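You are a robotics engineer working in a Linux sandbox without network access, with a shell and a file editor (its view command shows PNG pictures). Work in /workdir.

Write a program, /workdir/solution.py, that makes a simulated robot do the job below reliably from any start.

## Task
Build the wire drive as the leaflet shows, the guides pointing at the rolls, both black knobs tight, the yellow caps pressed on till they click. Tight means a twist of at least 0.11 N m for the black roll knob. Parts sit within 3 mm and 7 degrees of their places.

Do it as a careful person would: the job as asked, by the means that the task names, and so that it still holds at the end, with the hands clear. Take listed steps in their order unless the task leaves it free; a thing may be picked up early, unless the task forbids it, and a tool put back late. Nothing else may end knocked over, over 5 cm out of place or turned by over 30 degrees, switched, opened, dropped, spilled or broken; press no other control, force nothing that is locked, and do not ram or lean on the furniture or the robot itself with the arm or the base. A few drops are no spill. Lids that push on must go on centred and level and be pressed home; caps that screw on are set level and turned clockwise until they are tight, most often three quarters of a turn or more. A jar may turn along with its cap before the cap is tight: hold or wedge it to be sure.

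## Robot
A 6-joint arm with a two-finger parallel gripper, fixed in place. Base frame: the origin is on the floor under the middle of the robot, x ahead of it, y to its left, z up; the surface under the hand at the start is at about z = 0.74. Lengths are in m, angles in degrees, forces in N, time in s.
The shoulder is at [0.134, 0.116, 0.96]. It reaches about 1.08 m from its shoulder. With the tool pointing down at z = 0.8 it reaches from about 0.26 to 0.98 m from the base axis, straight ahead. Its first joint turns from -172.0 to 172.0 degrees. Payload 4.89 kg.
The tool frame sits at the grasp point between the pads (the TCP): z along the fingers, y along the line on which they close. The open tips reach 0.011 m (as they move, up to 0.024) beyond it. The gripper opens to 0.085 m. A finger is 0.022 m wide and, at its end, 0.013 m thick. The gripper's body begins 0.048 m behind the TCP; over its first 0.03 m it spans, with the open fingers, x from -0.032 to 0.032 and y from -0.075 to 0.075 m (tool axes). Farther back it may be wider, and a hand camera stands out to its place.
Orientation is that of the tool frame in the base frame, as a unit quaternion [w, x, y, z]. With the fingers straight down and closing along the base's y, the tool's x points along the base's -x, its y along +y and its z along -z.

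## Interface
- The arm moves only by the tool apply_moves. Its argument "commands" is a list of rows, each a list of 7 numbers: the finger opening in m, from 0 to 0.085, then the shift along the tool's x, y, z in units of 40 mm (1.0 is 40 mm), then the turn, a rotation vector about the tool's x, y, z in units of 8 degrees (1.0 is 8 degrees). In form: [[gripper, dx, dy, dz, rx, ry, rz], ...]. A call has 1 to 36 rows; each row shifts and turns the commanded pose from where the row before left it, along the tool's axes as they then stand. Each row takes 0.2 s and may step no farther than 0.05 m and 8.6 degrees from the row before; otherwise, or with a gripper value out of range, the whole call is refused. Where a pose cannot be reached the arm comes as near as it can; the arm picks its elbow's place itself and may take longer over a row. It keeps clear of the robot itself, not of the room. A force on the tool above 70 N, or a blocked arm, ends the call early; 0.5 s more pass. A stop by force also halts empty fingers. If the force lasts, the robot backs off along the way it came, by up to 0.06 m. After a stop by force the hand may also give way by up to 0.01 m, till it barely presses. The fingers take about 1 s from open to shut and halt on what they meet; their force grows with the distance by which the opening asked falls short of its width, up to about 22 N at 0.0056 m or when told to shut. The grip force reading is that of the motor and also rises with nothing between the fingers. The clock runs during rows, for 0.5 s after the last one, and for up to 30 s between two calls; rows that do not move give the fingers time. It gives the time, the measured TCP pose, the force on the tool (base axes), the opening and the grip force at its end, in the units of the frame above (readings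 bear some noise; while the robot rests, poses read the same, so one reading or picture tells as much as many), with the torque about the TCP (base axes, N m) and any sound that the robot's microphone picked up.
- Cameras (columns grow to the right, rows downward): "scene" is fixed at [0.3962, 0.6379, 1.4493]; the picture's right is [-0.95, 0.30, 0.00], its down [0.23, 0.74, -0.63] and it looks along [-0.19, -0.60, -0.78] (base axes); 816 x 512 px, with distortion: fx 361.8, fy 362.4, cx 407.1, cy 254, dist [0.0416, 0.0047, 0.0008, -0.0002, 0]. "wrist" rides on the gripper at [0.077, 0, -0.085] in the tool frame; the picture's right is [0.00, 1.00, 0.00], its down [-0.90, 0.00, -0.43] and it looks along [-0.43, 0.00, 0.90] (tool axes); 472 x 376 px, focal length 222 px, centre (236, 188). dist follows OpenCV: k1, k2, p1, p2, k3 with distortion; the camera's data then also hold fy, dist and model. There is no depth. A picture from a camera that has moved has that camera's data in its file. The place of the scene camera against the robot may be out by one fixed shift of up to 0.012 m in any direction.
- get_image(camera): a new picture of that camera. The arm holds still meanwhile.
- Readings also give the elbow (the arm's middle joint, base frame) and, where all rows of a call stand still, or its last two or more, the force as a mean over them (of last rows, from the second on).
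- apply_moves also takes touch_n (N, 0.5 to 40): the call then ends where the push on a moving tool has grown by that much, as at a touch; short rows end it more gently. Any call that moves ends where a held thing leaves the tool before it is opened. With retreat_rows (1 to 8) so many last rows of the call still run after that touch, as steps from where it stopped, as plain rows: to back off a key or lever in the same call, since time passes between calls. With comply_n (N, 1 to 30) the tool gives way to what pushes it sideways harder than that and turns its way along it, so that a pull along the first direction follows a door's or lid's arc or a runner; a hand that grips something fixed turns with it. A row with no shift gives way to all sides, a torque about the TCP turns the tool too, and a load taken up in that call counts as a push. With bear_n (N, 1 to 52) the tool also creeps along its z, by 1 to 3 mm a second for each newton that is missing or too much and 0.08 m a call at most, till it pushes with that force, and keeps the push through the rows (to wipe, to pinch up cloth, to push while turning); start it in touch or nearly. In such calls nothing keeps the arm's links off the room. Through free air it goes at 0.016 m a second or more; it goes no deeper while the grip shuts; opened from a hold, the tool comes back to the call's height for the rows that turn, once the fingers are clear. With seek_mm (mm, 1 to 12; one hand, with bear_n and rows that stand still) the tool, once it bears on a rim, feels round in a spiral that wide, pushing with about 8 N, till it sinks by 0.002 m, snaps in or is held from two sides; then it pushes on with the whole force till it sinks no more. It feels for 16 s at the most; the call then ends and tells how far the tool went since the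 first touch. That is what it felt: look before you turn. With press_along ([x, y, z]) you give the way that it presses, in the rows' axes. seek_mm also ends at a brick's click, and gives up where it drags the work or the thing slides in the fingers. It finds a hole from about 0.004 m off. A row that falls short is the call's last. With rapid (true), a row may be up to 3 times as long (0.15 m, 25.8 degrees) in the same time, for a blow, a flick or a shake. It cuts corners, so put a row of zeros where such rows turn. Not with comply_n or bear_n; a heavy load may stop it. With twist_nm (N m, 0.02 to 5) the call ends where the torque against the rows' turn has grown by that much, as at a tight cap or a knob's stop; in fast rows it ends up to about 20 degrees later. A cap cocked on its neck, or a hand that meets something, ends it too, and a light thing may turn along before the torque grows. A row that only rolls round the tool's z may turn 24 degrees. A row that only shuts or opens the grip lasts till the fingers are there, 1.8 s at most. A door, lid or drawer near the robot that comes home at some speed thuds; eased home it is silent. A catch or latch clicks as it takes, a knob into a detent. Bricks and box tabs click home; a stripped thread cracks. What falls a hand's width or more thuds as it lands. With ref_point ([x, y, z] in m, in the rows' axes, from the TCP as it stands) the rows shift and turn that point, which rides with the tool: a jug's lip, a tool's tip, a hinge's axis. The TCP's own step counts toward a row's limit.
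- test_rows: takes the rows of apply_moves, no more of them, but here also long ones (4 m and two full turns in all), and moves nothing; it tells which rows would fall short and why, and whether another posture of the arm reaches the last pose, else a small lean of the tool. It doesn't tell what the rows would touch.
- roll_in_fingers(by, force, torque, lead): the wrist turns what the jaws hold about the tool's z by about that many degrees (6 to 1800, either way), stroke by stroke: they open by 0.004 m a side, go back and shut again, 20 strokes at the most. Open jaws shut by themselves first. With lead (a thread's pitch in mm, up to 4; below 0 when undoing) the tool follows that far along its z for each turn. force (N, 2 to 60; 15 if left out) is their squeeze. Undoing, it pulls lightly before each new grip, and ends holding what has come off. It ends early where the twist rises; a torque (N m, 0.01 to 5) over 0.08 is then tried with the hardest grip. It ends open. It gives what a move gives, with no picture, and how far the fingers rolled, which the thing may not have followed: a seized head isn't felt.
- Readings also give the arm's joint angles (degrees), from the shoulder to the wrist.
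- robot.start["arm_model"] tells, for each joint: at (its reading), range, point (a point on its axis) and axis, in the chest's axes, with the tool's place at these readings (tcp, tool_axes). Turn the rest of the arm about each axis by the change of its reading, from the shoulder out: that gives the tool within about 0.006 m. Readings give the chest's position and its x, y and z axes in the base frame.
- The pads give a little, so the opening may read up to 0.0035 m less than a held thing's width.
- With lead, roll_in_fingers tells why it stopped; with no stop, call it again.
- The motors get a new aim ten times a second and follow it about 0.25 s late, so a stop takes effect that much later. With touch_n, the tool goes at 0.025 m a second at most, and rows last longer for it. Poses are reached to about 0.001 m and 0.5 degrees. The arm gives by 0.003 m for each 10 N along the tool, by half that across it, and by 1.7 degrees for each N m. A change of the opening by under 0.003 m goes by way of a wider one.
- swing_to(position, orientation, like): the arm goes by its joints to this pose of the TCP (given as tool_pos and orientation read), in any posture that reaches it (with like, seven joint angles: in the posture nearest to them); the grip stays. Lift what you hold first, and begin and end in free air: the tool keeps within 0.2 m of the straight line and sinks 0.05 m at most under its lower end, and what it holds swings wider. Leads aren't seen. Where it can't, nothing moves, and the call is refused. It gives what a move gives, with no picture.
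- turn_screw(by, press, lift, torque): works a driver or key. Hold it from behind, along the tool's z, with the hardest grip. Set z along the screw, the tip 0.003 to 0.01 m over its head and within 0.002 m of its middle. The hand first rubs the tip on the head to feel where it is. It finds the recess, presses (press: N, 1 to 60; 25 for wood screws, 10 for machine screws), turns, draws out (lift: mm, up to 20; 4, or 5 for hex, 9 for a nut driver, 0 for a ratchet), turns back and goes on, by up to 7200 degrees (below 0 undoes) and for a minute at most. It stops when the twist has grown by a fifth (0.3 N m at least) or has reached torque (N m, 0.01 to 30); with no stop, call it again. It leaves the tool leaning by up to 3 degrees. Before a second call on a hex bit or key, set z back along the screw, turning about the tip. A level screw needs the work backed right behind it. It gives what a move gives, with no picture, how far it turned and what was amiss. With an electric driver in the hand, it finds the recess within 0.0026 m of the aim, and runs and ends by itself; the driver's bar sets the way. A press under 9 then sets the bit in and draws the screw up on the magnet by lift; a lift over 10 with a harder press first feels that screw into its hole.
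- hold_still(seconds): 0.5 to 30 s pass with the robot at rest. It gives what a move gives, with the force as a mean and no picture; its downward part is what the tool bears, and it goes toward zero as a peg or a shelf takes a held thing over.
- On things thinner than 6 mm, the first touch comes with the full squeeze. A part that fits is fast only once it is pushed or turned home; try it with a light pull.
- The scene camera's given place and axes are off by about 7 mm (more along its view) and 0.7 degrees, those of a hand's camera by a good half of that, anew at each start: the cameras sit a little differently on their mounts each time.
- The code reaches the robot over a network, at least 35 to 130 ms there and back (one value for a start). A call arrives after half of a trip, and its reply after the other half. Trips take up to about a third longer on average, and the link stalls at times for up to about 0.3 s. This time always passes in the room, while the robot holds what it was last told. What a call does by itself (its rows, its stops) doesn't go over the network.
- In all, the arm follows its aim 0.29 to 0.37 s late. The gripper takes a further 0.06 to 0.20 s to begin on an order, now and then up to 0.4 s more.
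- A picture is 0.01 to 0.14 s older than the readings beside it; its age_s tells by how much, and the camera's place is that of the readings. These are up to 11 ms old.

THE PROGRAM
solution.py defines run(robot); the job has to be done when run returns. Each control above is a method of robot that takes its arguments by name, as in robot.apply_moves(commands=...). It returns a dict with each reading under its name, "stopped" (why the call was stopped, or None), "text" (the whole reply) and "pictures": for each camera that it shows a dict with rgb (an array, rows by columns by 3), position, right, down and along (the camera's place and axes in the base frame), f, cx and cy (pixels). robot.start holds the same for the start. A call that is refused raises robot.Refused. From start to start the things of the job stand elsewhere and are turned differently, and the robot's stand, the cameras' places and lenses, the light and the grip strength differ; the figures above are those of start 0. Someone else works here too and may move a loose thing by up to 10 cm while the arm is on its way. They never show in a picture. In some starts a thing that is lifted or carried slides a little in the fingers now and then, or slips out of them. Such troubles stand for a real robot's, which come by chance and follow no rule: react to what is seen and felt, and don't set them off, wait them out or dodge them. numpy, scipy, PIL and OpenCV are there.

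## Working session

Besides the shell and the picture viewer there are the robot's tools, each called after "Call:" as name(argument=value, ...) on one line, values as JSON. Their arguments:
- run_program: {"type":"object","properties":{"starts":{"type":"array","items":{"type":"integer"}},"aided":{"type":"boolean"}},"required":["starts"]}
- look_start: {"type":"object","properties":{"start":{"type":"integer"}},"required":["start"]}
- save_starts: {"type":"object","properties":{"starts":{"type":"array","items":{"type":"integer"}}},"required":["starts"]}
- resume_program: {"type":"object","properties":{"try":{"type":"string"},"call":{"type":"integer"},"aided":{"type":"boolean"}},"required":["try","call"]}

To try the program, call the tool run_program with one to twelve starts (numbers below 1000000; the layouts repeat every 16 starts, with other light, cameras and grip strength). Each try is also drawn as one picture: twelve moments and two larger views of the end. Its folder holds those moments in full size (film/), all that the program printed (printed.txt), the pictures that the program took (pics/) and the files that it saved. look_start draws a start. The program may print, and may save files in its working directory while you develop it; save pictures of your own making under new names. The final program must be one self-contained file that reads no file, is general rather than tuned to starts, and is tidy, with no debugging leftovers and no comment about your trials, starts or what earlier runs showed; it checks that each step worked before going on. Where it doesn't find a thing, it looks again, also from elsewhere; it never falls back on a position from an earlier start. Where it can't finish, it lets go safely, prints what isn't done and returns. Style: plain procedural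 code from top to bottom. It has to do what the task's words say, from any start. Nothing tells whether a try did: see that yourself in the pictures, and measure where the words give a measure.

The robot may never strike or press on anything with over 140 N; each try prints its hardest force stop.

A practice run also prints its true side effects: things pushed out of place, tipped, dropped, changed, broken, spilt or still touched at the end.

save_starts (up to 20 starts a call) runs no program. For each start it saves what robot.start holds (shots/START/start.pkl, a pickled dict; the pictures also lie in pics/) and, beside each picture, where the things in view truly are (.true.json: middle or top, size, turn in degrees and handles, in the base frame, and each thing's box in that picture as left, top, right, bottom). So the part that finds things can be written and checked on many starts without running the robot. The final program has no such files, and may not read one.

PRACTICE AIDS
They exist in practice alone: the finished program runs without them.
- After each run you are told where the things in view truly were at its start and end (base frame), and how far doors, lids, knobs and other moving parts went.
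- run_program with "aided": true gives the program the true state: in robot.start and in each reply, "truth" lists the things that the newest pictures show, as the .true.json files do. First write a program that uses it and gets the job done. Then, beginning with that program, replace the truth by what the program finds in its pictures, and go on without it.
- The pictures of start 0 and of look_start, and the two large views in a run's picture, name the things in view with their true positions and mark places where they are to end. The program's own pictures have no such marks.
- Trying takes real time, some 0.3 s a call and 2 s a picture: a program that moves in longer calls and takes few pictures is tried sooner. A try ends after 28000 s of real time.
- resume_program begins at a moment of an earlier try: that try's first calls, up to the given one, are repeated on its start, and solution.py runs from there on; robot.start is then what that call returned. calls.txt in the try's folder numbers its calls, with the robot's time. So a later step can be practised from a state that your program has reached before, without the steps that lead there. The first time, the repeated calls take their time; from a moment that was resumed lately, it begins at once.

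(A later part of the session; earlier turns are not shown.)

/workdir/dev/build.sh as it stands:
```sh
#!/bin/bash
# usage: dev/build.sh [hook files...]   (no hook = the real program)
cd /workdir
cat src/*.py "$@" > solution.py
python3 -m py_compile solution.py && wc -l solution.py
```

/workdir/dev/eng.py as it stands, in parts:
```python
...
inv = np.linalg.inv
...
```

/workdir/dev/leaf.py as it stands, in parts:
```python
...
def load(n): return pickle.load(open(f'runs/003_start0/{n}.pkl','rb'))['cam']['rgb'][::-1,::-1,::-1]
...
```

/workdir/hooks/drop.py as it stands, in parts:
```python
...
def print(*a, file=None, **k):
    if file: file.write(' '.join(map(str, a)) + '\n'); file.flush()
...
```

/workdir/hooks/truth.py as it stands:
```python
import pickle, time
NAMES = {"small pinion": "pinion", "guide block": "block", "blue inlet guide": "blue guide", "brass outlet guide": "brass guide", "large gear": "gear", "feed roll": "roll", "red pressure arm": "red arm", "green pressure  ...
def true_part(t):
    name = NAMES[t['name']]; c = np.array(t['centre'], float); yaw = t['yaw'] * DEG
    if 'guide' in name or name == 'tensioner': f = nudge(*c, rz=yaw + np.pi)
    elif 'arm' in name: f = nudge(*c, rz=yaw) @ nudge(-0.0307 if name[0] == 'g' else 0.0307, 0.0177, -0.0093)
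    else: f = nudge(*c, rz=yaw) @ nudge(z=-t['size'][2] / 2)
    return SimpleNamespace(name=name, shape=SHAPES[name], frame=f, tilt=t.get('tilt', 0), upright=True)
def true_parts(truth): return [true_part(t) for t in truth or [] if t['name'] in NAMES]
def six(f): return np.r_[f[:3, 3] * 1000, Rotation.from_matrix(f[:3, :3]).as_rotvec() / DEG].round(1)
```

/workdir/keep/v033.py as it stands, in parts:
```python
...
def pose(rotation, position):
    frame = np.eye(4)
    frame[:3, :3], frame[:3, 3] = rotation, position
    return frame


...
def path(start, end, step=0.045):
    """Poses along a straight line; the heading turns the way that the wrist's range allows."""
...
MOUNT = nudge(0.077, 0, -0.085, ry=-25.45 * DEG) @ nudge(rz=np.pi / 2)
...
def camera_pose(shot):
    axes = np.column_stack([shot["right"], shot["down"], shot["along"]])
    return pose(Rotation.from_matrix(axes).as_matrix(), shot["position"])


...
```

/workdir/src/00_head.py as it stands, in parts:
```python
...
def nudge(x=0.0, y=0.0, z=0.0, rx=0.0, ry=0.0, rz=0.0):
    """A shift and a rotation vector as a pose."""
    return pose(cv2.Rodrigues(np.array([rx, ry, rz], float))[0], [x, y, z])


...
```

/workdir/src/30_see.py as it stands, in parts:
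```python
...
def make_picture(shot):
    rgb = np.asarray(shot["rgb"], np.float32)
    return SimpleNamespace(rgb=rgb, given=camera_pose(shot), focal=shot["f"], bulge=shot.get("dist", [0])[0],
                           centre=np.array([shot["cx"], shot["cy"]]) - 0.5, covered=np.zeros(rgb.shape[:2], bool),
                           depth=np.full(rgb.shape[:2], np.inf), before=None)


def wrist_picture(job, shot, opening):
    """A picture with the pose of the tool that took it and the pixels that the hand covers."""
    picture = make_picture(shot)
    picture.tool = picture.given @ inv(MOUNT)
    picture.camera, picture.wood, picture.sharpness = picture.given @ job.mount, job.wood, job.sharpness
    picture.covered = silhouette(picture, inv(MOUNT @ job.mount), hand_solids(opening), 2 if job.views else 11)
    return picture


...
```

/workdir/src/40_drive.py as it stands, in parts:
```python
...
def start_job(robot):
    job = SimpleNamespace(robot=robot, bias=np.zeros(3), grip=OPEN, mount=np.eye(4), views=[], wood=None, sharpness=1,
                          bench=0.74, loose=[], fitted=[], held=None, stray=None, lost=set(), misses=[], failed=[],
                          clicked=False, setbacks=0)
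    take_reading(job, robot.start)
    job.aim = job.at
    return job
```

```bash
cd /workdir; grep -v survey runs/034_start233/log.txt | cut -c1-200 | head -120
```

```text
  41.8 #14 drive [ 0.567  -0.1837  0.8121] -135.12
  93.0 #30 inspect blue guide [-282.  122.] f0.83 s0.69 c0.00 v1.00 q11.8 -> blue guide [-281.  122.] f0.81 s0.61 c0.02 v1.00 q11.2 true-est(tool) [ 1.6 -0.7 -0.1] dyaw 1 tilt=0
  93.0 #30   grip final lean0 t0 w14 o28 m16
  98.1 #31       R travel pos [ 0.8682 -0.054   0.8163] aimz 0.8114 bias [ 3.2 -0.8 -4.6] op 0.0285 gf 0.1 F [0.0, 0.2, -0.4] bench 0.7401
  98.1 #32   follow True true-est(tool) [ 1.6  0.6 -0.1] dyaw 1 tilt=0
 100.5 #33       R settle pos [ 0.8687 -0.0561  0.8032] aimz 0.7984 bias [ 3.   1.5 -4.5] op 0.0285 gf 0.0 F [0.1, -0.6, -0.1] bench 0.7401
 103.0 #34       R move pos [ 0.8689 -0.0559  0.7706] aimz 0.7664 bias [ 3.   1.5 -4.5] op 0.0285 gf 0.0 F [0.3, -0.4, 0.1] bench 0.7401
 104.8 #35       R set_grip pos [ 0.8689 -0.0559  0.7707] aimz 0.7664 bias [ 3.   1.5 -4.5] op 0.0148 gf 37.3 F [0.2, 0.1, -0.4] bench 0.7401
 104.8 #36   hold slid 0.6 turned 0.3 s0.36 op14.8 true-est(tool) [1.3 0.8 0.2] dyaw -1 tilt=0
 109.5 #39   hold slid 0.2 turned 0.2 s0.47 op14.5 true-est(tool) [ 1.5  0.6 -0. ] dyaw -1 tilt=0
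 114.1 #43       apply_moves {'touch_n': 4} uv [-113.   17.   39.] op 0.0145 F [0.3, 1.6, 0.3] stopped in row 6: the force on the tool changed by as much as was asked; the commanded pose now lies on t
 119.5 #44   laid [-0.1  0.3  1.5 -0.1  0.1  0. ]
 119.5 #44   lowered [-0.1  0.3  1.5 -0.1  0.1  0. ]
 123.3 #47   SEAT blue guide True s0.56 mm0.8 [-0.2 -0.2  0.3  0.1] true-est(tool) [ 1.4  0.8 -0.6] dyaw -1 tilt=0
 123.3 #47 DONE blue guide cpu 47
 128.0 #49 inspect brass guide [ 61. 168.] f0.65 s0.61 c0.00 v1.00 q9.9 -> brass guide [ 60. 169.] f0.65 s0.60 c0.00 v1.00 q11.2 true-est(tool) [ 1.6 -1.5 -0. ] dyaw 2 tilt=0
 128.0 #49   grip FETCH lean0 t0 w14 o28 m7
 135.9 #50       R travel pos [ 0.64   -0.3654  0.8153] aimz 0.8116 bias [ 2.9 -1.7 -4.4] op 0.0277 gf 0.0 F [-1.2, 0.3, -0.1] bench 0.7401
 135.9 #51   follow True true-est(tool) [-0.1 -2.  -0. ] dyaw 2 tilt=0
 138.1 #52       R settle pos [ 0.6418 -0.3657  0.8035] aimz 0.7986 bias [ 1.2 -2.1 -4.7] op 0.0277 gf 0.0 F [-0.4, -0.5, 0.1] bench 0.7401
 139.5 #53       R settle pos [ 0.6411 -0.3651  0.8034] aimz 0.7986 bias [ 1.2 -2.1 -4.7] op 0.0277 gf 0.1 F [-0.7, -0.5, -0.6] bench 0.7401
 140.9 #54       R settle pos [ 0.6418 -0.3643  0.8035] aimz 0.7986 bias [ 1.2 -2.1 -4.7] op 0.0277 gf 0.0 F [-0.9, 0.2, 1.0] bench 0.7401
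 143.3 #55       R move pos [ 0.6431 -0.3629  0.7714] aimz 0.7666 bias [ 1.2 -2.1 -4.7] op 0.0277 gf 0.2 F [0.2, -1.3, 0.0] bench 0.7401
 145.5 #56       R set_grip pos [ 0.6423 -0.3635  0.7723] aimz 0.7666 bias [ 1.2 -2.1 -4.7] op 0.0136 gf 37.0 F [-0.1, 0.1, 2.9] bench 0.7401
 145.5 #57   hold slid 0.7 turned 0.3 s0.45 op13.6 true-est(tool) [ 0.3 -1.7 -0.6] dyaw 1 tilt=11
 151.2 #60       apply_moves {'touch_n': 3} uv [426. 151. -39.] op 0.0136 F [-0.2, -0.8, 1.3] stopped in row 7: the force on the tool changed by as much as was asked; the commanded pose now lies on th
 156.9 #62   put down [408. 149. -64.]
 160.3 #64 inspect brass guide [408. 149.] f0.65 s0.45 c0.00 v1.00 q8.4 -> brass guide [408. 149.] f0.64 s0.69 c0.00 v1.00 q12.6 true-est(tool) [ 0.5 -1.8 -1.1] dyaw 2 tilt=23
 160.3 #64   grip final lean0 t0 w14 o28 m15
 167.4 #65       R travel pos [ 0.3931 -0.5531  0.8155] aimz 0.8114 bias [ 1.5 -2.1 -4.5] op 0.0275 gf 0.0 F [-0.1, -0.3, -0.9] bench 0.7401
 167.4 #66   follow True true-est(tool) [ 1.5  1.6 -1.1] dyaw 1 tilt=23
 169.8 #67       R settle pos [ 0.3926 -0.5561  0.8023] aimz 0.7984 bias [ 2.4  1.9 -4. ] op 0.0275 gf 0.0 F [0.0, 0.4, -0.4] bench 0.7401
 172.3 #68       R move pos [ 0.3925 -0.556   0.7704] aimz 0.7664 bias [ 2.4  1.9 -4. ] op 0.0275 gf 0.0 F [0.1, -0.4, -0.3] bench 0.7401
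 174.1 #69       R set_grip pos [ 0.3925 -0.556   0.7705] aimz 0.7664 bias [ 2.4  1.9 -4. ] op 0.0145 gf 36.2 F [-0.2, -0.2, 0.6] bench 0.7401
 174.1 #70   hold slid 0.6 turned 0.2 s0.53 op14.5 true-est(tool) [ 2.1  1.6 -0.8] dyaw -0 tilt=26
 183.3 #73   hold slid 0.9 turned 0.4 s0.51 op14.5 true-est(tool) [ 0.6 -1.4 -1.4] dyaw -0 tilt=26
 189.3 #78       apply_moves {'touch_n': 4} uv [115.  17.  39.] op 0.0145 F [-0.3, -0.9, -0.3] stopped in row 5: the force on the tool changed by as much as was asked; the commanded pose now lies on t
 194.4 #79   laid [-0.9 -0.5  0.9  0.2  0.8 -0.1]
 194.4 #79   lowered [-0.9 -0.5  0.9  0.2  0.8 -0.1]
 197.8 #82   SEAT brass guide True s0.63 mm0.9 [-0.3 -0.5 -0.1 -0.7] true-est(tool) [-1.  -1.1 -0.5] dyaw 0 tilt=30
 197.8 #82 DONE brass guide cpu 54
 202.5 #84 inspect tensioner [132. -80.] f0.57 s0.58 c0.00 v1.00 q9.0 -> tensioner [133. -80.] f0.51 s0.51 c0.00 v1.00 q8.0 true-est(tool) [ 1.5 -0.6  0.4] dyaw 2 tilt=0
 202.5 #84   grip FETCH lean0 t0 w14 o28 m14
 206.9 #85       R travel pos [ 0.4045 -0.2053  0.815 ] aimz 0.8116 bias [ 2.6 -1.9 -4.5] op 0.028 gf 0.1 F [-0.3, -0.2, -0.6] bench 0.7401
 206.9 #86   follow True true-est(tool) [ 0.9 -0.6  0.4] dyaw 2 tilt=0
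 209.3 #87       R settle pos [ 0.404  -0.2047  0.8022] aimz 0.7986 bias [ 2.3 -2.1 -4.6] op 0.028 gf 0.0 F [-0.9, 0.6, 0.3] bench 0.7401
 211.8 #88       R move pos [ 0.4038 -0.2045  0.771 ] aimz 0.7666 bias [ 2.3 -2.1 -4.6] op 0.028 gf 0.0 F [0.0, -0.6, -0.2] bench 0.7401
 213.8 #89       R set_grip pos [ 0.4038 -0.2046  0.7711] aimz 0.7666 bias [ 2.3 -2.1 -4.6] op 0.0146 gf 37.0 F [0.8, 0.1, 0.5] bench 0.7401
 213.8 #90   hold slid 0.8 turned 1.2 s0.49 op14.6 true-est(tool) [ 1.1 -0.6  0. ] dyaw -0 tilt=1
 219.4 #93       apply_moves {'touch_n': 3} uv [403. 135. -41.] op 0.0146 F [-0.4, -0.6, 1.1] stopped in row 8: the force on the tool changed by as much as was asked; the commanded pose now lies on th
 225.2 #95   put down [411. 155. -65.]
 227.8 #97 inspect tensioner [339.  75.] f0.44 s0.60 c0.00 v1.00 q9.0 -> tensioner [339.  75.] f0.50 s0.52 c0.00 v1.00 q7.8 true-est(tool) [ 0.5 -1.8  0.4] dyaw -2 tilt=0
 227.8 #97   grip final lean0 t0 w15 o29 m16
 233.7 #98       R travel pos [ 0.4045 -0.4736  0.8168] aimz 0.8119 bias [ 1.4 -2.1 -4.7] op 0.0287 gf 0.0 F [0.1, -0.3, 0.0] bench 0.7401
 233.7 #99   follow True true-est(tool) [ 1.9 -0.2  0.5] dyaw -1 tilt=0
 236.0 #100       R settle pos [ 0.4035 -0.4759  0.8044] aimz 0.7989 bias [ 3.3  0.  -4.8] op 0.0287 gf 0.1 F [-0.6, 0.6, -0.4] bench 0.7401
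 238.5 #101       R move pos [ 0.4028 -0.4749  0.7719] aimz 0.7669 bias [ 3.3  0.  -4.8] op 0.0287 gf 0.0 F [0.0, -0.4, -0.8] bench 0.7401
 240.5 #102       R set_grip pos [ 0.4034 -0.476   0.778 ] aimz 0.7669 bias [ 3.3  0.  -4.8] op 0.0001 gf 26.3 F [-0.4, 0.0, 13.8] bench 0.7401
 240.5 #103   hold slid 0.2 turned 0.3 s0.48 op0.1 true-est(tool) [1.8 0.  0.8] dyaw 0 tilt=13
 243.2 #104       R let_go pos [ 0.4031 -0.4759  0.7775] aimz 0.7672 bias [ 3.3 -0.3 -4.5] op 0.029 gf 0.1 F [-0.6, 1.1, 0.1] bench 0.7401
 245.0 #105       R let_go pos [ 0.4024 -0.4745  0.8169] aimz 0.8122 bias [ 3.3 -0.3 -4.5] op 0.029 gf 0.2 F [-0.1, -0.8, 0.5] bench 0.7401
 245.0 #105 !! grasp the fingers did not shut on the tensioner 0.0001
 249.3 #107 inspect tensioner [411. 153.] f0.54 s0.55 c0.00 v1.00 q8.3 -> tensioner [412. 154.] f0.53 s0.56 c0.00 v1.00 q8.9 true-est(tool) [ 0.5 -0.8  0.4] dyaw 1 tilt=0
 249.3 #107   grip final lean0 t0 w15 o29 m13
 252.9 #108       R travel pos [ 0.3896 -0.6056  0.8169] aimz 0.8119 bias [ 1.4 -2.4 -4.7] op 0.0287 gf 0.1 F [-0.3, -0.1, 0.5] bench 0.7401
 252.9 #109   follow True true-est(tool) [ 0.8 -1.1  0.4] dyaw 1 tilt=0
 255.2 #110       R settle pos [ 0.3896 -0.6054  0.8038] aimz 0.7989 bias [ 1.7 -2.  -4.7] op 0.0287 gf 0.1 F [0.5, 0.1, 0.2] bench 0.7401
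 256.6 #111       R settle pos [ 0.3903 -0.6062  0.8037] aimz 0.7989 bias [ 1.7 -2.  -4.7] op 0.0287 gf 0.0 F [0.0, -0.5, -0.7] bench 0.7401
 259.1 #112       R move pos [ 0.3897 -0.6069  0.7716] aimz 0.7669 bias [ 1.7 -2.  -4.7] op 0.0287 gf 0.0 F [0.8, 0.2, 0.0] bench 0.7401
 260.9 #113       R set_grip pos [ 0.3908 -0.6074  0.778 ] aimz 0.7669 bias [ 1.7 -2.  -4.7] op 0.0 gf 26.9 F [1.2, 1.9, 13.9] bench 0.7401
 260.9 #114   hold slid 0.4 turned 0.4 s0.42 op0.0 true-est(tool) [ 1.  -1.2  0.4] dyaw -1 tilt=2
 263.9 #115       R let_go pos [ 0.3908 -0.6075  0.7784] aimz 0.7667 bias [ 1.5 -2.2 -5. ] op 0.0287 gf 0.0 F [-0.1, 0.4, 0.5] bench 0.7401
 265.8 #116       R let_go pos [ 0.3899 -0.6067  0.816 ] aimz 0.8117 bias [ 1.5 -2.2 -5. ] op 0.0287 gf 0.1 F [0.3, -0.3, 0.2] bench 0.7401
 265.8 #116 !! grasp the fingers did not shut on the tensioner 0.0
 268.5 #118 inspect tensioner [344.  80.] f0.45 s0.57 c0.00 v1.00 q2.6 -> tensioner [344.  80.] f0.50 s0.44 c0.00 v1.00 q2.0 true-est(tool) [ 0.7 -1.6 -0.6] dyaw -0 tilt=59
 268.5 #118   grip final lean0 t0 w15 o29 m6
 274.1 #119       R travel pos [ 0.4041 -0.4808  0.8162] aimz 0.8119 bias [ 2.  -2.1 -4.6] op 0.0283 gf 0.0 F [0.4, -0.1, -0.3] bench 0.7401
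 274.1 #120   follow True true-est(tool) [ 1.7  0.1 -0.6] dyaw -0 tilt=59
 276.4 #121       R settle pos [ 0.4023 -0.4819  0.8036] aimz 0.7989 bias [ 3.4 -0.2 -4.5] op 0.0283 gf 0.1 F [0.2, -0.5, -0.4] bench 0.7401
 278.9 #122       R move pos [ 0.4027 -0.4826  0.7705] aimz 0.7669 bias [ 3.4 -0.2 -4.5] op 0.0283 gf 0.1 F [-0.6, 0.3, 0.6] bench 0.7401
 280.9 #123       R set_grip pos [ 0.4027 -0.4827  0.7705] aimz 0.7669 bias [ 3.4 -0.2 -4.5] op 0.0144 gf 37.0 F [0.5, -0.5, 0.3] bench 0.7401
 280.9 #124   hold slid 0.3 turned 0.0 s0.46 op14.4 true-est(tool) [ 1.7 -0.1  0.7] dyaw -0 tilt=60
 286.3 #127   hold slid 0.1 turned 0.1 s0.55 op14.4 true-est(tool) [ 0.8 -1.1 -0.2] dyaw 0 tilt=60
 289.6 #130       apply_moves {'touch_n': 4} uv [-69. 125.  40.] op 0.0144 F [1.2, -1.4, 0.1] stopped in row 8: the force on the tool changed by as much as was asked; the commanded pose now lies on th
 295.2 #131   laid [ 0.2 -0.6  1.5  0.3  0.  -0.2]
 295.2 #131   lowered [ 0.2 -0.6  1.5  0.3  0.  -0.2]
 298.8 #134   SEAT tensioner True s0.64 mm2.0 [ 0.7 -0.4 -0.4 -0.3] true-est(tool) [ 1.8 -0.7 -0.1] dyaw 0 tilt=60
 298.8 #134 DONE tensioner cpu 65
 304.5 #136 inspect tensioner [413. 153.] f0.55 s0.58 c0.00 v1.00 q2.7 -> tensioner [413. 154.] f0.50 s0.50 c0.01 v1.00 q2.3 true-est(tool) [ 0.8 -2.2 -0.5] dyaw 2 tilt=14
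 304.5 #136   grip final lean0 t0 w15 o29 m3
 307.8 #137       R travel pos [ 0.3863 -0.6064  0.8143] aimz 0.8119 bias [ 1.6 -2.3 -4.7] op 0.0285 gf 0.1 F [-0.8, 0.6, 0.5] bench 0.7401
 307.8 #138   follow True true-est(tool) [ 0.9 -1.5 -0.5] dyaw 0 tilt=14
 310.1 #139       R settle pos [ 0.3866 -0.6069  0.8008] aimz 0.7989 bias [ 1.4 -2.1 -4.9] op 0.0285 gf 0.1 F [-0.2, -0.4, 0.0] bench 0.7401
 311.5 #140       R settle pos [ 0.3872 -0.6077  0.8026] aimz 0.7989 bias [ 1.4 -2.1 -4.9] op 0.0285 gf 0.1 F [-0.6, -0.5, 1.1] bench 0.7401
 314.0 #141       R move pos [ 0.3873 -0.6075  0.7717] aimz 0.7669 bias [ 1.4 -2.1 -4.9] op 0.0285 gf 0.1 F [0.2, -0.6, 0.7] bench 0.7401
 315.8 #142       R set_grip pos [ 0.3873 -0.6075  0.7717] aimz 0.7669 bias [ 1.4 -2.1 -4.9] op 0.0138 gf 36.5 F [-0.4, -0.2, 0.7] bench 0.7401
 315.8 #143   hold slid 0.5 turned 0.3 s0.51 op13.8 true-est(tool) [ 0.7 -1.5  0.1] dyaw 0 tilt=15
 321.4 #146   hold slid 0.1 turned 0.3 s0.49 op13.8 true-est(tool) [ 1.1 -1.1  0.5] dyaw 0 tilt=15
 327.4 #151       apply_moves {'touch_n': 4} uv [ 71. 126.  41.] op 0.0138 F [0.5, -1.5, -0.5] stopped in row 7: the force on the tool changed by as much as was asked; the commanded pose now lies on t
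 332.9 #152   laid [-1.   0.   2.9 -0.4 -0.6 -0.2]
 332.9 #152   lowered [-1.   0.   2.9 -0.4 -0.6 -0.2]
 336.9 #155   SEAT tensioner False s0.65 mm8.7 [-0.5 -0.4  3.5 -0.5] true-est(tool) [ 0.2 -0.7 -4.1] dyaw 0 tilt=16
 336.9 #155 !! fit_part the tensioner does not seem to be in its seat 
 359.9 #167   STRAY tensioner True False [70. 95. 22.] s0.56 sc0.00 lean10 true-est(tool) [-0.4 -0.3  0.8] dyaw 0 tilt=16
 359.9 #167   grip FETCH lean10 t0 w15 o29 m9
 385.5 #168       R travel pos [ 0.6085 -0.3197  0.8953] aimz 0.8942 bias [-2.1 -2.8 -3.5] op 0.0293 gf 0.1 F [0.2, 0.6, 0.1] bench 0.7401
 385.5 #168   follow True true-est(tool) [ 0.3 -0.6  0.6] dyaw 0 tilt=16
 386.9 #169       R settle pos [ 0.6086 -0.3196  0.8828] aimz 0.8812 bias [-2.1 -2.8 -3.5] op 0.0293 gf 0.2 F [-0.8, -0.7, -0.5] bench 0.7401
 388.3 #170       R settle pos [ 0.6093 -0.3206  0.8841] aimz 0.8812 bias [-2.1 -2.8 -3.5] op 0.0293 gf 0.0 F [0.0, -0.4, -0.7] bench 0.7401
 390.8 #171       R move pos [ 0.6085 -0.3212  0.8516] aimz 0.8492 bias [-2.1 -2.8 -3.5] op 0.0293 gf 0.1 F [-0.5, 0.8, -0.4] bench 0.7401
 392.8 #172       R set_grip pos [ 0.6073 -0.3222  0.8521] aimz 0.8492 bias [-2.1 -2.8 -3.5] op 0.0153 gf 36.7 F [-2.0, -3.0, -0.3] bench 0.7401
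 392.8 #173   hold slid 1.4 turned 0.5 s0.38 op15.3 true-est(tool) [ 2.8 -1.9  0.1] dyaw 2 tilt=18
 398.4 #176       apply_moves {'touch_n': 3} uv [-307.  116.  -45.] op 0.0147 F [-0.8, -0.1, 0.8] stopped in row 8: the force on the tool changed by as much as was asked; the commanded pose now lies o
 404.1 #178   put down [-292.   93.  -69.]
 426.1 #188   EXAM tensioner True True [-294.   92.  -65.] s0.58 sc0.00 lean0 true-est(tool) [-1.1  1.8 -0.3] dyaw -0 tilt=14
 426.1 #188 inspect tensioner [-292.   93.] f0.60 s0.38 c0.00 v1.00 q7.3 -> tensioner [-294.   92.] f0.60 s0.58 c0.00 v1.00 q11.1 true-est(tool) [-1.1  1.8 -0.3] dyaw -0 tilt=14
 426.1 #188   grip final lean0 t0 w15 o29 m15
 442.1 #189       R travel pos [ 0.8651 -0.0492  0.8161] aimz 0.8119 bias [ 0.1  3.2 -4. ] op 0.0291 gf 0.1 F [0.8, -0.6, -0.6] bench 0.7401
 442.1 #190   follow True true-est(tool) [ 2.2 -0.2 -0.5] dyaw -0 tilt=14
 444.6 #191       R settle pos [ 0.8628 -0.0457  0.8039] aimz 0.7989 bias [ 3.4 -0.6 -4.5] op 0.0291 gf 0.0 F [0.4, 0.4, 0.3] bench 0.7401
```

```bash
cd /workdir; cat > /tmp/b.py <<'E'
import sys,pickle,glob,numpy as np
sys.path.insert(0,'/workdir/keep')
import v033 as S
from scipy.spatial.transform import Rotation
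np.set_printoptions(suppress=True,linewidth=200)
rows=[]
for f in sorted(glob.glob('shots/*/start.pkl'),key=lambda f:int(f.split('/')[1])):
    s=pickle.load(open(f,'rb'))
    w,x,y,z=s['orientation'];T=S.pose(Rotation.from_quat([x,y,z,w]).as_matrix(),s['tool_pos'])
    sh=s['pictures']['wrist'];C=np.linalg.inv(T)@S.camera_pose(sh)
    d=np.linalg.inv(S.MOUNT)@C
    rows.append([int(f.split('/')[1]),*(C[:3,3]-S.MOUNT[:3,3])*1000,*Rotation.from_matrix(d[:3,:3]).as_rotvec()/S.DEG,sh['f']])
r=np.array(rows);print(len(r));print(r[:20].round(1));print('mean',r.mean(0).round(2),'\nsd',r.std(0).round(2),'\nmax',np.abs(r).max(0).round(2))
print(np.sort(r[:,3]).round(1))
s=pickle.load(open('shots/1/start.pkl','rb'));print(s.keys());print(s['text'][:1500])
E
python /tmp/b.py; cat runs/033_start233/pics/000_wrist.json
```

```text
116
[[  0.    0.9  -0.6   0.2   0.    0.   -0.1 222. ]
 [  1.   -1.    0.5   0.3  -0.1  -0.   -0.1 222. ]
 [  2.    1.    0.2   0.3  -0.1   0.1   0.  222. ]
 [  3.   -0.2  -1.1   0.4  -0.1  -0.    0.  222. ]
 [  4.    0.8  -0.6   0.1  -0.   -0.1   0.  222. ]
 [  5.   -1.   -1.1   2.    0.1   0.    0.  222. ]
 [  6.   -0.2  -0.8   0.6  -0.    0.1  -0.  222. ]
 [  7.    0.8  -0.6   0.3  -0.1   0.1   0.1 222. ]
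 [  8.    0.9  -0.2   0.   -0.    0.    0.1 222. ]
 [  9.    1.    0.1   0.2   0.1   0.    0.  222. ]
 [ 10.   -1.2   0.9   0.1  -0.   -0.   -0.  222. ]
 [ 11.   -0.9  -0.7   0.2  -0.1  -0.    0.1 222. ]
 [ 12.   -1.5  -0.1   0.1  -0.1  -0.    0.1 222. ]
 [ 13.    0.5   0.8   0.2  -0.   -0.    0.1 222. ]
 [ 14.   -1.2   0.1   0.   -0.1   0.    0.1 222. ]
 [ 15.   -0.1   1.2   0.3  -0.1   0.1   0.1 222. ]
 [300.    0.3   0.8   0.3  -0.   -0.   -0.  222. ]
 [301.   -0.1   0.8   0.1  -0.1   0.1  -0.  222. ]
 [302.    0.1   0.9   0.5  -0.   -0.    0.1 222. ]
 [303.    1.3   0.3   0.4  -0.1  -0.   -0.  222. ]]
mean [302.33  -0.2   -0.02   0.37  -0.04   0.01   0.   222.  ] 
sd [120.95   0.83   0.73   0.46   0.05   0.05   0.05   0.  ] 
max [399.     2.9    1.4    3.4    0.14   0.15   0.14 222.  ]
[0.  0.  0.  0.  0.  0.1 0.1 0.1 0.1 0.1 0.1 0.1 0.1 0.1 0.1 0.1 0.1 0.1 0.1 0.1 0.1 0.2 0.2 0.2 0.2 0.2 0.2 0.2 0.2 0.2 0.2 0.2 0.2 0.2 0.2 0.2 0.2 0.2 0.2 0.2 0.3 0.3 0.3 0.3 0.3 0.3 0.3 0.3 0.3
 0.3 0.3 0.3 0.3 0.3 0.3 0.3 0.3 0.3 0.3 0.3 0.3 0.3 0.3 0.3 0.3 0.3 0.4 0.4 0.4 0.4 0.4 0.4 0.4 0.4 0.4 0.4 0.4 0.4 0.4 0.4 0.4 0.4 0.4 0.4 0.4 0.4 0.4 0.4 0.4 0.4 0.4 0.4 0.4 0.4 0.4 0.5 0.5 0.5
 0.5 0.5 0.5 0.5 0.5 0.5 0.5 0.5 0.5 0.5 0.5 0.6 0.6 0.7 0.7 2.  3.4 3.4]
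dict_keys(['stopped', 'text', 'clock', 'tool_pos', 'orientation', 'contact_force', 'wrist_torque', 'opening', 'grasp_force', 'joint angles', 'elbow', 'chest position', 'chest axes', 'pictures', 'arm_model'])
clock: 0.0
tool_pos: [0.48, 0.2933, 1.1243]
orientation: [0.0, 0.0, 1.0, 0.0]
contact_force: [-0.2, 0.5, 0.5]
wrist_torque: [-0.01, -0.03, -0.03]
opening: 0.0853
grasp_force: 0.1
joint angles: [19.8, 0.4, 0.0, 92.4, 92.7, 90.0, 19.7]
elbow: [0.059, 0.0096, 1.3872]
chest position: [0.0, 0.0001, 0.9601]
chest axes: [[1.0, 0.0, 0.0], [0.0, 1.0, 0.0], [0.0, 0.0, 1.0]]
{"position": [0.4837, 0.1337, 1.1786], "right": [0.001, 1.0, 0.0011], "down": [0.9019, -0.0014, 0.4319], "along": [0.4319, 0.0006, -0.9019], "f": 222.0, "cx": 236.0, "cy": 188.0, "age_s": 0.03}
```

Call:
save_starts(starts=[233,243,232])

```text
shots/233: start.pkl, pics/000_scene.true.json, pics/000_wrist.true.json
shots/243: start.pkl, pics/000_scene.true.json, pics/000_wrist.true.json
shots/232: start.pkl, pics/000_scene.true.json, pics/000_wrist.true.json
```

```bash
cd /workdir; cat >> /tmp/b.py <<'E'
print('-----')
for row in r[(np.abs(r[:,3])>0.65)|(np.abs(r[:,1:3])>1.6).any(1)|np.isin(r[:,0],[232,233,243])]:
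    s=pickle.load(open(f'shots/{int(row[0])}/start.pkl','rb'))
    print(row.round(1),int(row[0])%16,s['tool_pos'],s['joint angles'],s['opening'],s['chest position'],s['pictures']['wrist'].get('age_s'), np.round(s['arm_model']['tcp'],4) if 'tcp' in s['arm_model'] else '')
E
python /tmp/b.py | sed -n '/-----/,$p'
```

```text
-----
[  5.   -1.   -1.1   2.    0.1   0.    0.  222. ] 5 [0.3067, 0.3264, 1.0823] [33.8, -14.0, 0.0, 111.0, 97.0, 90.0, 33.8] 0.0855 [0.0, -0.0001, 0.9601] 0.018 [0.3066 0.3263 0.1223]
[232.   -1.2   0.6   0.5  -0.   -0.1  -0.  222. ] 8 [0.4184, -0.1983, 1.0569] [-48.0, -13.3, 0.0, 114.3, 101.0, 90.0, -48.0] 0.0851 [-0.0001, 0.0, 0.9599] 0.034 [ 0.4184 -0.1984  0.0968]
[233.   -3.1   0.    4.5  -0.1   0.    0.1 222. ] 9 [0.5576, 0.1337, 1.0981] [0.0, 1.1, 0.0, 95.5, 96.6, 90.0, 0.0] 0.0851 [0.0, -0.0001, 0.96] 0.03 [0.5575 0.1337 0.1381]
[243.   -0.8   0.6   0.4  -0.   -0.   -0.  222. ] 3 [0.4285, 0.4613, 1.0951] [38.3, 11.5, 0.0, 84.3, 95.8, 90.0, 38.2] 0.0849 [-0.0, 0.0, 0.96] 0.019 [0.4284 0.4612 0.135 ]
[307.    0.6  -0.7   0.7  -0.1  -0.1  -0.1 222. ] 3 [0.0439, 0.4469, 1.1053] [74.6, -8.7, 0.0, 103.5, 94.9, 90.0, 74.6] 0.0852 [0.0001, 0.0001, 0.9599] 0.121 [0.0439 0.4469 0.145 ]
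[339.   -1.8   0.1   0.1  -0.    0.1  -0.  222. ] 3 [0.4427, 0.43, 1.0276] [34.8, 11.2, 0.0, 94.6, 105.8, 90.0, 34.8] 0.0852 [0.0, 0.0001, 0.96] 0.102 [0.443  0.4299 0.0677]
[345.   -2.1  -0.6   3.4   0.1  -0.    0.  222. ] 9 [0.3026, -0.3244, 1.0362] [-72.5, -13.4, 0.0, 117.4, 104.1, 90.0, -72.5] 0.0853 [-0.0, 0.0, 0.9601] 0.028 [ 0.3025 -0.3242  0.0762]
[372.   -0.4  -0.8   0.7  -0.    0.1   0.  222. ] 4 [0.5589, -0.0434, 1.0817] [-20.5, -0.6, 0.0, 99.6, 99.0, 90.0, -20.5] 0.0853 [-0.0001, 0.0, 0.96] 0.044 [ 0.5589 -0.0434  0.1215]
[385.   -2.9   0.1   3.4  -0.1  -0.   -0.1 222. ] 1 [0.083, 0.5066, 1.0842] [72.1, 0.2, 0.0, 98.5, 98.7, 90.0, 72.0] 0.0855 [0.0, -0.0, 0.96] 0.047 [0.0831 0.5065 0.1241]
```

```bash
cd /workdir; cat dev/ed.py; python - <<'E'
import re
def sub(f,a,b):
    s=open(f).read();assert s.count(a)==1,(f,a,s.count(a));open(f,'w').write(s.replace(a,b))
sub('src/30_see.py','''    picture = make_picture(shot)
    picture.tool = picture.given @ inv(MOUNT)
''','''    picture = make_picture(shot)
    picture.given = picture.given @ nudge(z=-job.lens_shift)
    picture.tool = picture.given @ inv(MOUNT)
''')
sub('src/30_see.py','''def wrist_picture(job''','''def lens_shift(tool, shot):
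    """How far the wrist camera's given place lies ahead of MOUNT along its view, beyond the readings' own error."""
    offset = (inv(tool) @ camera_pose(shot))[2, 3] - MOUNT[2, 3]
    return (offset - np.clip(offset, -0.0005, 0.0005)) / MOUNT[2, 2]


def wrist_picture(job''')
sub('src/40_drive.py','''    job.aim = job.at
    return job
''','''    job.aim, job.lens_shift = job.at, lens_shift(job.at, robot.start["pictures"]["wrist"])
    return job
''')
E
grep -n 'wrist_picture\|make_picture' src/*.py; dev/build.sh hooks/truth.py hooks/log.py
```

```text
def sub(f,a,b,n=1):
    s=open(f).read();assert a in s,(f,a);open(f,'w').write(s.replace(a,b,n))
def between(f,a,b,new):
    s=open(f).read();i=s.index(a);j=s.index(b,i) if b else len(s);open(f,'w').write(s[:i]+new+s[j:])
src/30_see.py:37:def make_picture(shot):
src/30_see.py:50:def wrist_picture(job, shot, opening):
src/30_see.py:52:    picture = make_picture(shot)
src/30_see.py:62:    picture = wrist_picture(job, job.robot.get_image(camera="wrist")["pictures"]["wrist"], job.reply["opening"])
src/40_drive.py:94:    scene = make_picture(job.robot.start["pictures"]["scene"])
1800 solution.py
```

Call:
run_program(starts=[233,345,385,234,243,238], aided=true)

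```text
start 233: the program ran to its end; ended at 1202 s after 419 calls; force stops 0; side effects: none; picture: runs/036_start233/film.png
truly, at the start (base frame, m): small pinion middle [0.618, -0.063, 0.75], turned -148.0 degrees; guide block middle [0.836, 0.188, 0.756], turned -135.0 degrees; blue inlet guide middle [0.851, -0.072, 0.747], turned 42.0 degrees; brass outlet guide middle [0.641, -0.346, 0.747], turned 93.0 degrees; large gear middle [0.806, -0.27, 0.751], turned -46.0 degrees; feed roll middle [0.743, -0.009, 0.746], turned -125.0 degrees; red pressure arm middle [0.777, -0.131, 0.749], turned 2.0 degrees; orange tensioner middle [0.378, -0.476, 0.747], turned 0.0 degrees; large gear middle [0.396, -0.329, 0.751], turned -136.0 degrees; feed roll middle [0.28, -0.388, 0.746], turned -124.0 degrees; green pressure arm middle [0.511, -0.363, 0.749], turned 107.0 degrees; orange tensioner middle [0.415, -0.22, 0.747], turned -51.0 degrees; black roll knob middle [0.71, 0.072, 0.749], turned 171.0 degrees; yellow pivot cap middle [0.972, 0.055, 0.747], turned -30.0 degrees; black roll knob middle [0.278, -0.49, 0.749], turned -178.0 degrees; yellow pivot cap middle [0.502, -0.484, 0.747], turned -21.0 degrees
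truly, at the end (base frame, m): small pinion middle [0.551, -0.169, 0.822], turned -108.0 degrees; guide block middle [0.579, -0.197, 0.828], turned -135.0 degrees; blue inlet guide middle [0.638, -0.138, 0.828], turned 45.0 degrees; brass outlet guide middle [0.519, -0.256, 0.828], turned -135.0 degrees; large gear middle [0.543, -0.206, 0.823], turned 30.0 degrees; feed roll middle [0.588, -0.162, 0.828], turned -88.0 degrees; red pressure arm middle [0.631, -0.183, 0.832], turned -134.0 degrees; orange tensioner middle [0.682, -0.201, 0.83], turned -45.0 degrees; large gear middle [0.588, -0.162, 0.823], turned -38.0 degrees; feed roll middle [0.543, -0.206, 0.828], turned -9.0 degrees; green pressure arm middle [0.565, -0.249, 0.832], turned -137.0 degrees; orange tensioner middle [0.583, -0.3, 0.83], turned -45.0 degrees; black roll knob middle [0.543, -0.206, 0.844], turned 169.0 degrees; yellow pivot cap middle [0.6, -0.24, 0.846], turned -11.0 degrees; black roll knob middle [0.588, -0.161, 0.844], turned -164.0 degrees; yellow pivot cap middle [0.622, -0.218, 0.846], turned 3.0 degrees
The wire drive is built.

start 345: the program ran to its end; ended at 1246 s after 456 calls; force stops 0; side effects: none; picture: runs/036_start345/film.png
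truly, at the start (base frame, m): small pinion middle [0.618, -0.063, 0.75], turned -148.0 degrees; guide block middle [0.836, 0.188, 0.756], turned -135.0 degrees; blue inlet guide middle [0.851, -0.072, 0.747], turned 42.0 degrees; brass outlet guide middle [0.641, -0.346, 0.747], turned 93.0 degrees; large gear middle [0.806, -0.27, 0.751], turned -46.0 degrees; feed roll middle [0.743, -0.009, 0.746], turned -125.0 degrees; red pressure arm middle [0.777, -0.131, 0.749], turned 2.0 degrees; orange tensioner middle [0.378, -0.476, 0.747], turned 0.0 degrees; large gear middle [0.396, -0.329, 0.751], turned -136.0 degrees; feed roll middle [0.28, -0.388, 0.746], turned -124.0 degrees; green pressure arm middle [0.511, -0.363, 0.749], turned 107.0 degrees; orange tensioner middle [0.415, -0.22, 0.747], turned -51.0 degrees; black roll knob middle [0.71, 0.072, 0.749], turned 171.0 degrees; yellow pivot cap middle [0.972, 0.055, 0.747], turned -30.0 degrees; black roll knob middle [0.278, -0.49, 0.749], turned -178.0 degrees; yellow pivot cap middle [0.502, -0.484, 0.747], turned -21.0 degrees
truly, at the end (base frame, m): small pinion middle [0.55, -0.169, 0.822], turned -107.0 degrees; guide block middle [0.579, -0.197, 0.828], turned -135.0 degrees; blue inlet guide middle [0.638, -0.138, 0.828], turned 45.0 degrees; brass outlet guide middle [0.519, -0.256, 0.828], turned -136.0 degrees; large gear middle [0.543, -0.206, 0.823], turned 29.0 degrees; feed roll middle [0.589, -0.161, 0.828], turned -79.0 degrees; red pressure arm middle [0.631, -0.183, 0.832], turned -134.0 degrees; orange tensioner middle [0.682, -0.201, 0.83], turned -45.0 degrees; large gear middle [0.589, -0.161, 0.823], turned -39.0 degrees; feed roll middle [0.543, -0.206, 0.828], turned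 1.0 degrees; green pressure arm middle [0.565, -0.249, 0.832], turned -137.0 degrees; orange tensioner middle [0.583, -0.3, 0.83], turned -45.0 degrees; black roll knob middle [0.588, -0.161, 0.844], turned 115.0 degrees; yellow pivot cap middle [0.6, -0.24, 0.846], turned -3.0 degrees; black roll knob middle [0.543, -0.206, 0.844], turned -105.0 degrees; yellow pivot cap middle [0.622, -0.218, 0.846], turned 2.0 degrees
Setback: the green arm has slid in the fingers
The wire drive is built.

start 385: the program ran to its end; ended at 1228 s after 450 calls; force stops 0; side effects: none; picture: runs/036_start385/film.png
truly, at the start (base frame, m): small pinion middle [0.254, 0.701, 0.75], turned 97.0 degrees; guide block middle [0.545, 0.737, 0.756], turned -127.0 degrees; blue inlet guide middle [0.454, 0.716, 0.747], turned 88.0 degrees; brass outlet guide middle [0.728, 0.515, 0.747], turned 133.0 degrees; large gear middle [0.367, 0.674, 0.751], turned 173.0 degrees; feed roll middle [0.183, 0.894, 0.746], turned 71.0 degrees; red pressure arm middle [0.403, 0.846, 0.749], turned -138.0 degrees; orange tensioner middle [0.699, 0.604, 0.747], turned -49.0 degrees; large gear middle [0.597, 0.418, 0.751], turned 128.0 degrees; feed roll middle [0.852, 0.251, 0.746], turned -133.0 degrees; green pressure arm middle [0.864, 0.426, 0.749], turned -53.0 degrees; orange tensioner middle [0.797, 0.189, 0.747], turned 153.0 degrees; black roll knob middle [0.123, 0.786, 0.749], turned 151.0 degrees; yellow pivot cap middle [0.332, 0.734, 0.747], turned 120.0 degrees; black roll knob middle [0.709, 0.341, 0.749], turned 124.0 degrees; yellow pivot cap middle [0.907, 0.284, 0.747], turned -29.0 degrees
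truly, at the end (base frame, m): small pinion middle [0.487, 0.515, 0.822], turned 71.0 degrees; guide block middle [0.515, 0.544, 0.828], turned -45.0 degrees; blue inlet guide middle [0.455, 0.603, 0.828], turned 135.0 degrees; brass outlet guide middle [0.575, 0.485, 0.828], turned -45.0 degrees; large gear middle [0.525, 0.508, 0.823], turned 179.0 degrees; feed roll middle [0.479, 0.553, 0.828], turned -16.0 degrees; red pressure arm middle [0.501, 0.596, 0.832], turned -44.0 degrees; orange tensioner middle [0.618, 0.548, 0.83], turned 45.0 degrees; large gear middle [0.479, 0.553, 0.823], turned 114.0 degrees; feed roll middle [0.525, 0.508, 0.828], turned 61.0 degrees; green pressure arm middle [0.568, 0.53, 0.832], turned -46.0 degrees; orange tensioner middle [0.519, 0.647, 0.83], turned 45.0 degrees; black roll knob middle [0.479, 0.553, 0.844], turned 93.0 degrees; yellow pivot cap middle [0.559, 0.564, 0.846], turned 67.0 degrees; black roll knob middle [0.525, 0.508, 0.844], turned -164.0 degrees; yellow pivot cap middle [0.536, 0.587, 0.846], turned 7.0 degrees
Setback: the arm was stopped on its way: stopped in row 10: the held thing left the tool; the commanded pose is now the measured one
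Setback: the arm was stopped on its way: stopped in row 13: the held thing left the tool; the commanded pose is now the measured one
The wire drive is built.

start 234: the program ran to its end; ended at 1143 s after 428 calls; force stops 0; side effects: none; picture: runs/036_start234/film.png
truly, at the start (base frame, m): small pinion middle [0.203, 0.509, 0.75], turned -14.0 degrees; guide block middle [0.351, 0.804, 0.756], turned 94.0 degrees; blue inlet guide middle [0.232, 0.658, 0.747], turned -111.0 degrees; brass outlet guide middle [0.633, 0.346, 0.747], turned 149.0 degrees; large gear middle [0.165, 0.575, 0.751], turned 152.0 degrees; feed roll middle [0.096, 0.641, 0.746], turned 130.0 degrees; red pressure arm middle [0.526, 0.559, 0.749], turned -20.0 degrees; orange tensioner middle [0.35, 0.312, 0.747], turned -19.0 degrees; large gear middle [0.444, 0.32, 0.751], turned 15.0 degrees; feed roll middle [0.58, 0.264, 0.746], turned 158.0 degrees; green pressure arm middle [0.555, 0.454, 0.749], turned -128.0 degrees; orange tensioner middle [0.709, 0.392, 0.747], turned 52.0 degrees; black roll knob middle [0.062, 0.776, 0.749], turned 144.0 degrees; black roll knob middle [0.524, 0.18, 0.749], turned 99.0 degrees; yellow pivot cap middle [0.636, 0.091, 0.747], turned -152.0 degrees
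truly, at the end (base frame, m): small pinion middle [0.346, 0.444, 0.822], turned -9.0 degrees; guide block middle [0.373, 0.473, 0.828], turned 135.0 degrees; blue inlet guide middle [0.314, 0.532, 0.828], turned 136.0 degrees; brass outlet guide middle [0.433, 0.413, 0.828], turned -45.0 degrees; large gear middle [0.338, 0.483, 0.823], turned -154.0 degrees; feed roll middle [0.338, 0.483, 0.828], turned -175.0 degrees; red pressure arm middle [0.36, 0.525, 0.832], turned -44.0 degrees; orange tensioner middle [0.378, 0.576, 0.83], turned 45.0 degrees; large gear middle [0.383, 0.437, 0.823], turned 9.0 degrees; feed roll middle [0.383, 0.437, 0.828], turned 125.0 degrees; green pressure arm middle [0.426, 0.459, 0.832], turned -46.0 degrees; orange tensioner middle [0.477, 0.477, 0.83], turned 45.0 degrees; black roll knob middle [0.383, 0.437, 0.844], turned 146.0 degrees; yellow pivot cap middle [0.417, 0.494, 0.846], turned -109.0 degrees; black roll knob middle [0.338, 0.482, 0.844], turned 111.0 degrees; yellow pivot cap middle [0.394, 0.516, 0.846], turned -106.0 degrees
Setback: the arm was stopped on its way: stopped in row 10: the held thing left the tool; the commanded pose is now the measured one
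The wire drive is built.

start 243: the program ran to its end; ended at 1432 s after 504 calls; force stops 0; side effects: none; picture: runs/036_start243/film.png
truly, at the start (base frame, m): small pinion middle [0.03, 0.911, 0.75], turned -66.0 degrees; guide block middle [0.275, 0.712, 0.756], turned -1.0 degrees; blue inlet guide middle [0.253, 0.851, 0.747], turned 169.0 degrees; brass outlet guide middle [0.66, 0.595, 0.747], turned 138.0 degrees; large gear middle [0.125, 0.964, 0.751], turned -60.0 degrees; feed roll middle [0.118, 0.844, 0.746], turned 42.0 degrees; red pressure arm middle [0.318, 0.783, 0.749], turned 161.0 degrees; orange tensioner middle [0.78, 0.387, 0.747], turned 17.0 degrees; large gear middle [0.772, 0.29, 0.751], turned 143.0 degrees; feed roll middle [0.619, 0.207, 0.746], turned -88.0 degrees; green pressure arm middle [0.561, 0.685, 0.749], turned 80.0 degrees; orange tensioner middle [0.704, 0.263, 0.747], turned 101.0 degrees; black roll knob middle [0.117, 0.773, 0.749], turned -49.0 degrees; black roll knob middle [0.543, 0.302, 0.749], turned 151.0 degrees; yellow pivot cap middle [0.536, 0.489, 0.747], turned 141.0 degrees
truly, at the end (base frame, m): small pinion middle [0.381, 0.551, 0.822], turned -99.0 degrees; guide block middle [0.409, 0.579, 0.828], turned -44.0 degrees; blue inlet guide middle [0.349, 0.638, 0.828], turned 135.0 degrees; brass outlet guide middle [0.468, 0.52, 0.828], turned -45.0 degrees; large gear middle [0.418, 0.543, 0.823], turned -176.0 degrees; feed roll middle [0.373, 0.589, 0.828], turned -100.0 degrees; red pressure arm middle [0.395, 0.631, 0.832], turned -44.0 degrees; orange tensioner middle [0.413, 0.682, 0.83], turned 46.0 degrees; large gear middle [0.373, 0.589, 0.823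], turned -103.0 degrees; feed roll middle [0.418, 0.543, 0.828], turned 102.0 degrees; green pressure arm middle [0.462, 0.565, 0.832], turned -46.0 degrees; orange tensioner middle [0.512, 0.583, 0.83], turned 46.0 degrees; black roll knob middle [0.419, 0.543, 0.844], turned -51.0 degrees; yellow pivot cap middle [0.452, 0.6, 0.846], turned -139.0 degrees; black roll knob middle [0.373, 0.588, 0.844], turned 164.0 degrees; yellow pivot cap middle [0.43, 0.622, 0.846], turned 47.0 degrees
Setback: the arm was stopped on its way: stopped in row 1: the held thing left the tool; the commanded pose is now the measured one
Setback: the arm was stopped on its way: stopped in row 7: the held thing left the tool; the commanded pose is now the measured one
Setback: the roll did not go into its seat
The wire drive is built.

start 238: the program ran to its end; ended at 1572 s after 559 calls; force stops 0; side effects: none; picture: runs/036_start238/film.png
truly, at the start (base frame, m): small pinion middle [0.462, 0.126, 0.75], turned -32.0 degrees; guide block middle [0.443, 0.298, 0.756], turned -177.0 degrees; blue inlet guide middle [0.713, 0.222, 0.747], turned -26.0 degrees; brass outlet guide middle [0.642, -0.326, 0.747], turned -148.0 degrees; large gear middle [0.718, 0.352, 0.751], turned -58.0 degrees; feed roll middle [0.54, 0.22, 0.746], turned -79.0 degrees; red pressure arm middle [0.712, 0.075, 0.749], turned -103.0 degrees; orange tensioner middle [0.717, -0.409, 0.747], turned -67.0 degrees; large gear middle [0.507, -0.125, 0.751], turned 143.0 degrees; feed roll middle [0.507, -0.387, 0.746], turned 103.0 degrees; green pressure arm middle [0.703, -0.123, 0.749], turned -145.0 degrees; orange tensioner middle [0.61, -0.147, 0.747], turned 112.0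 degrees; black roll knob middle [0.542, 0.274, 0.749], turned -10.0 degrees; yellow pivot cap middle [0.588, 0.333, 0.747], turned -95.0 degrees; black roll knob middle [0.551, -0.292, 0.749], turned -122.0 degrees; yellow pivot cap middle [0.632, -0.206, 0.747], turned 7.0 degrees
truly, at the end (base frame, m): small pinion middle [0.509, 0.02, 0.822], turned -11.0 degrees; guide block middle [0.548, 0.02, 0.828], turned 90.0 degrees; blue inlet guide middle [0.548, 0.104, 0.828], turned 90.0 degrees; brass outlet guide middle [0.548, -0.064, 0.828], turned -90.0 degrees; large gear middle [0.53, 0.052, 0.823], turned -162.0 degrees; feed roll middle [0.53, -0.011, 0.828], turned 130.0 degrees; red pressure arm middle [0.576, 0.066, 0.832], turned -89.0 degrees; orange tensioner middle [0.625, -0.051, 0.83], turned 0.0 degrees; large gear middle [0.53, -0.012, 0.823], turned 153.0 degrees; feed roll middle [0.53, 0.051, 0.828], turned 72.0 degrees; green pressure arm middle [0.576, -0.027, 0.832], turned -92.0 degrees; orange tensioner middle [0.625, 0.09, 0.83], turned 0.0 degrees; black roll knob middle [0.53, 0.052, 0.844], turned -59.0 degrees; yellow pivot cap middle [0.594, 0.036, 0.846], turned -124.0 degrees; black roll knob middle [0.53, -0.012, 0.844], turned 162.0 degrees; yellow pivot cap middle [0.594, 0.004, 0.846], turned -29.0 degrees
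Setback: the knob has slid in the fingers
Setback: the arm was stopped on its way: stopped in row 15: the held thing left the tool; the commanded pose is now the measured one
Setback: the green arm does not seem to be in its seat
Setback: the cap has slid in the fingers
Setback: the arm was stopped on its way: stopped in row 14: the held thing left the tool; the commanded pose is now the measured one
The wire drive is built.
```

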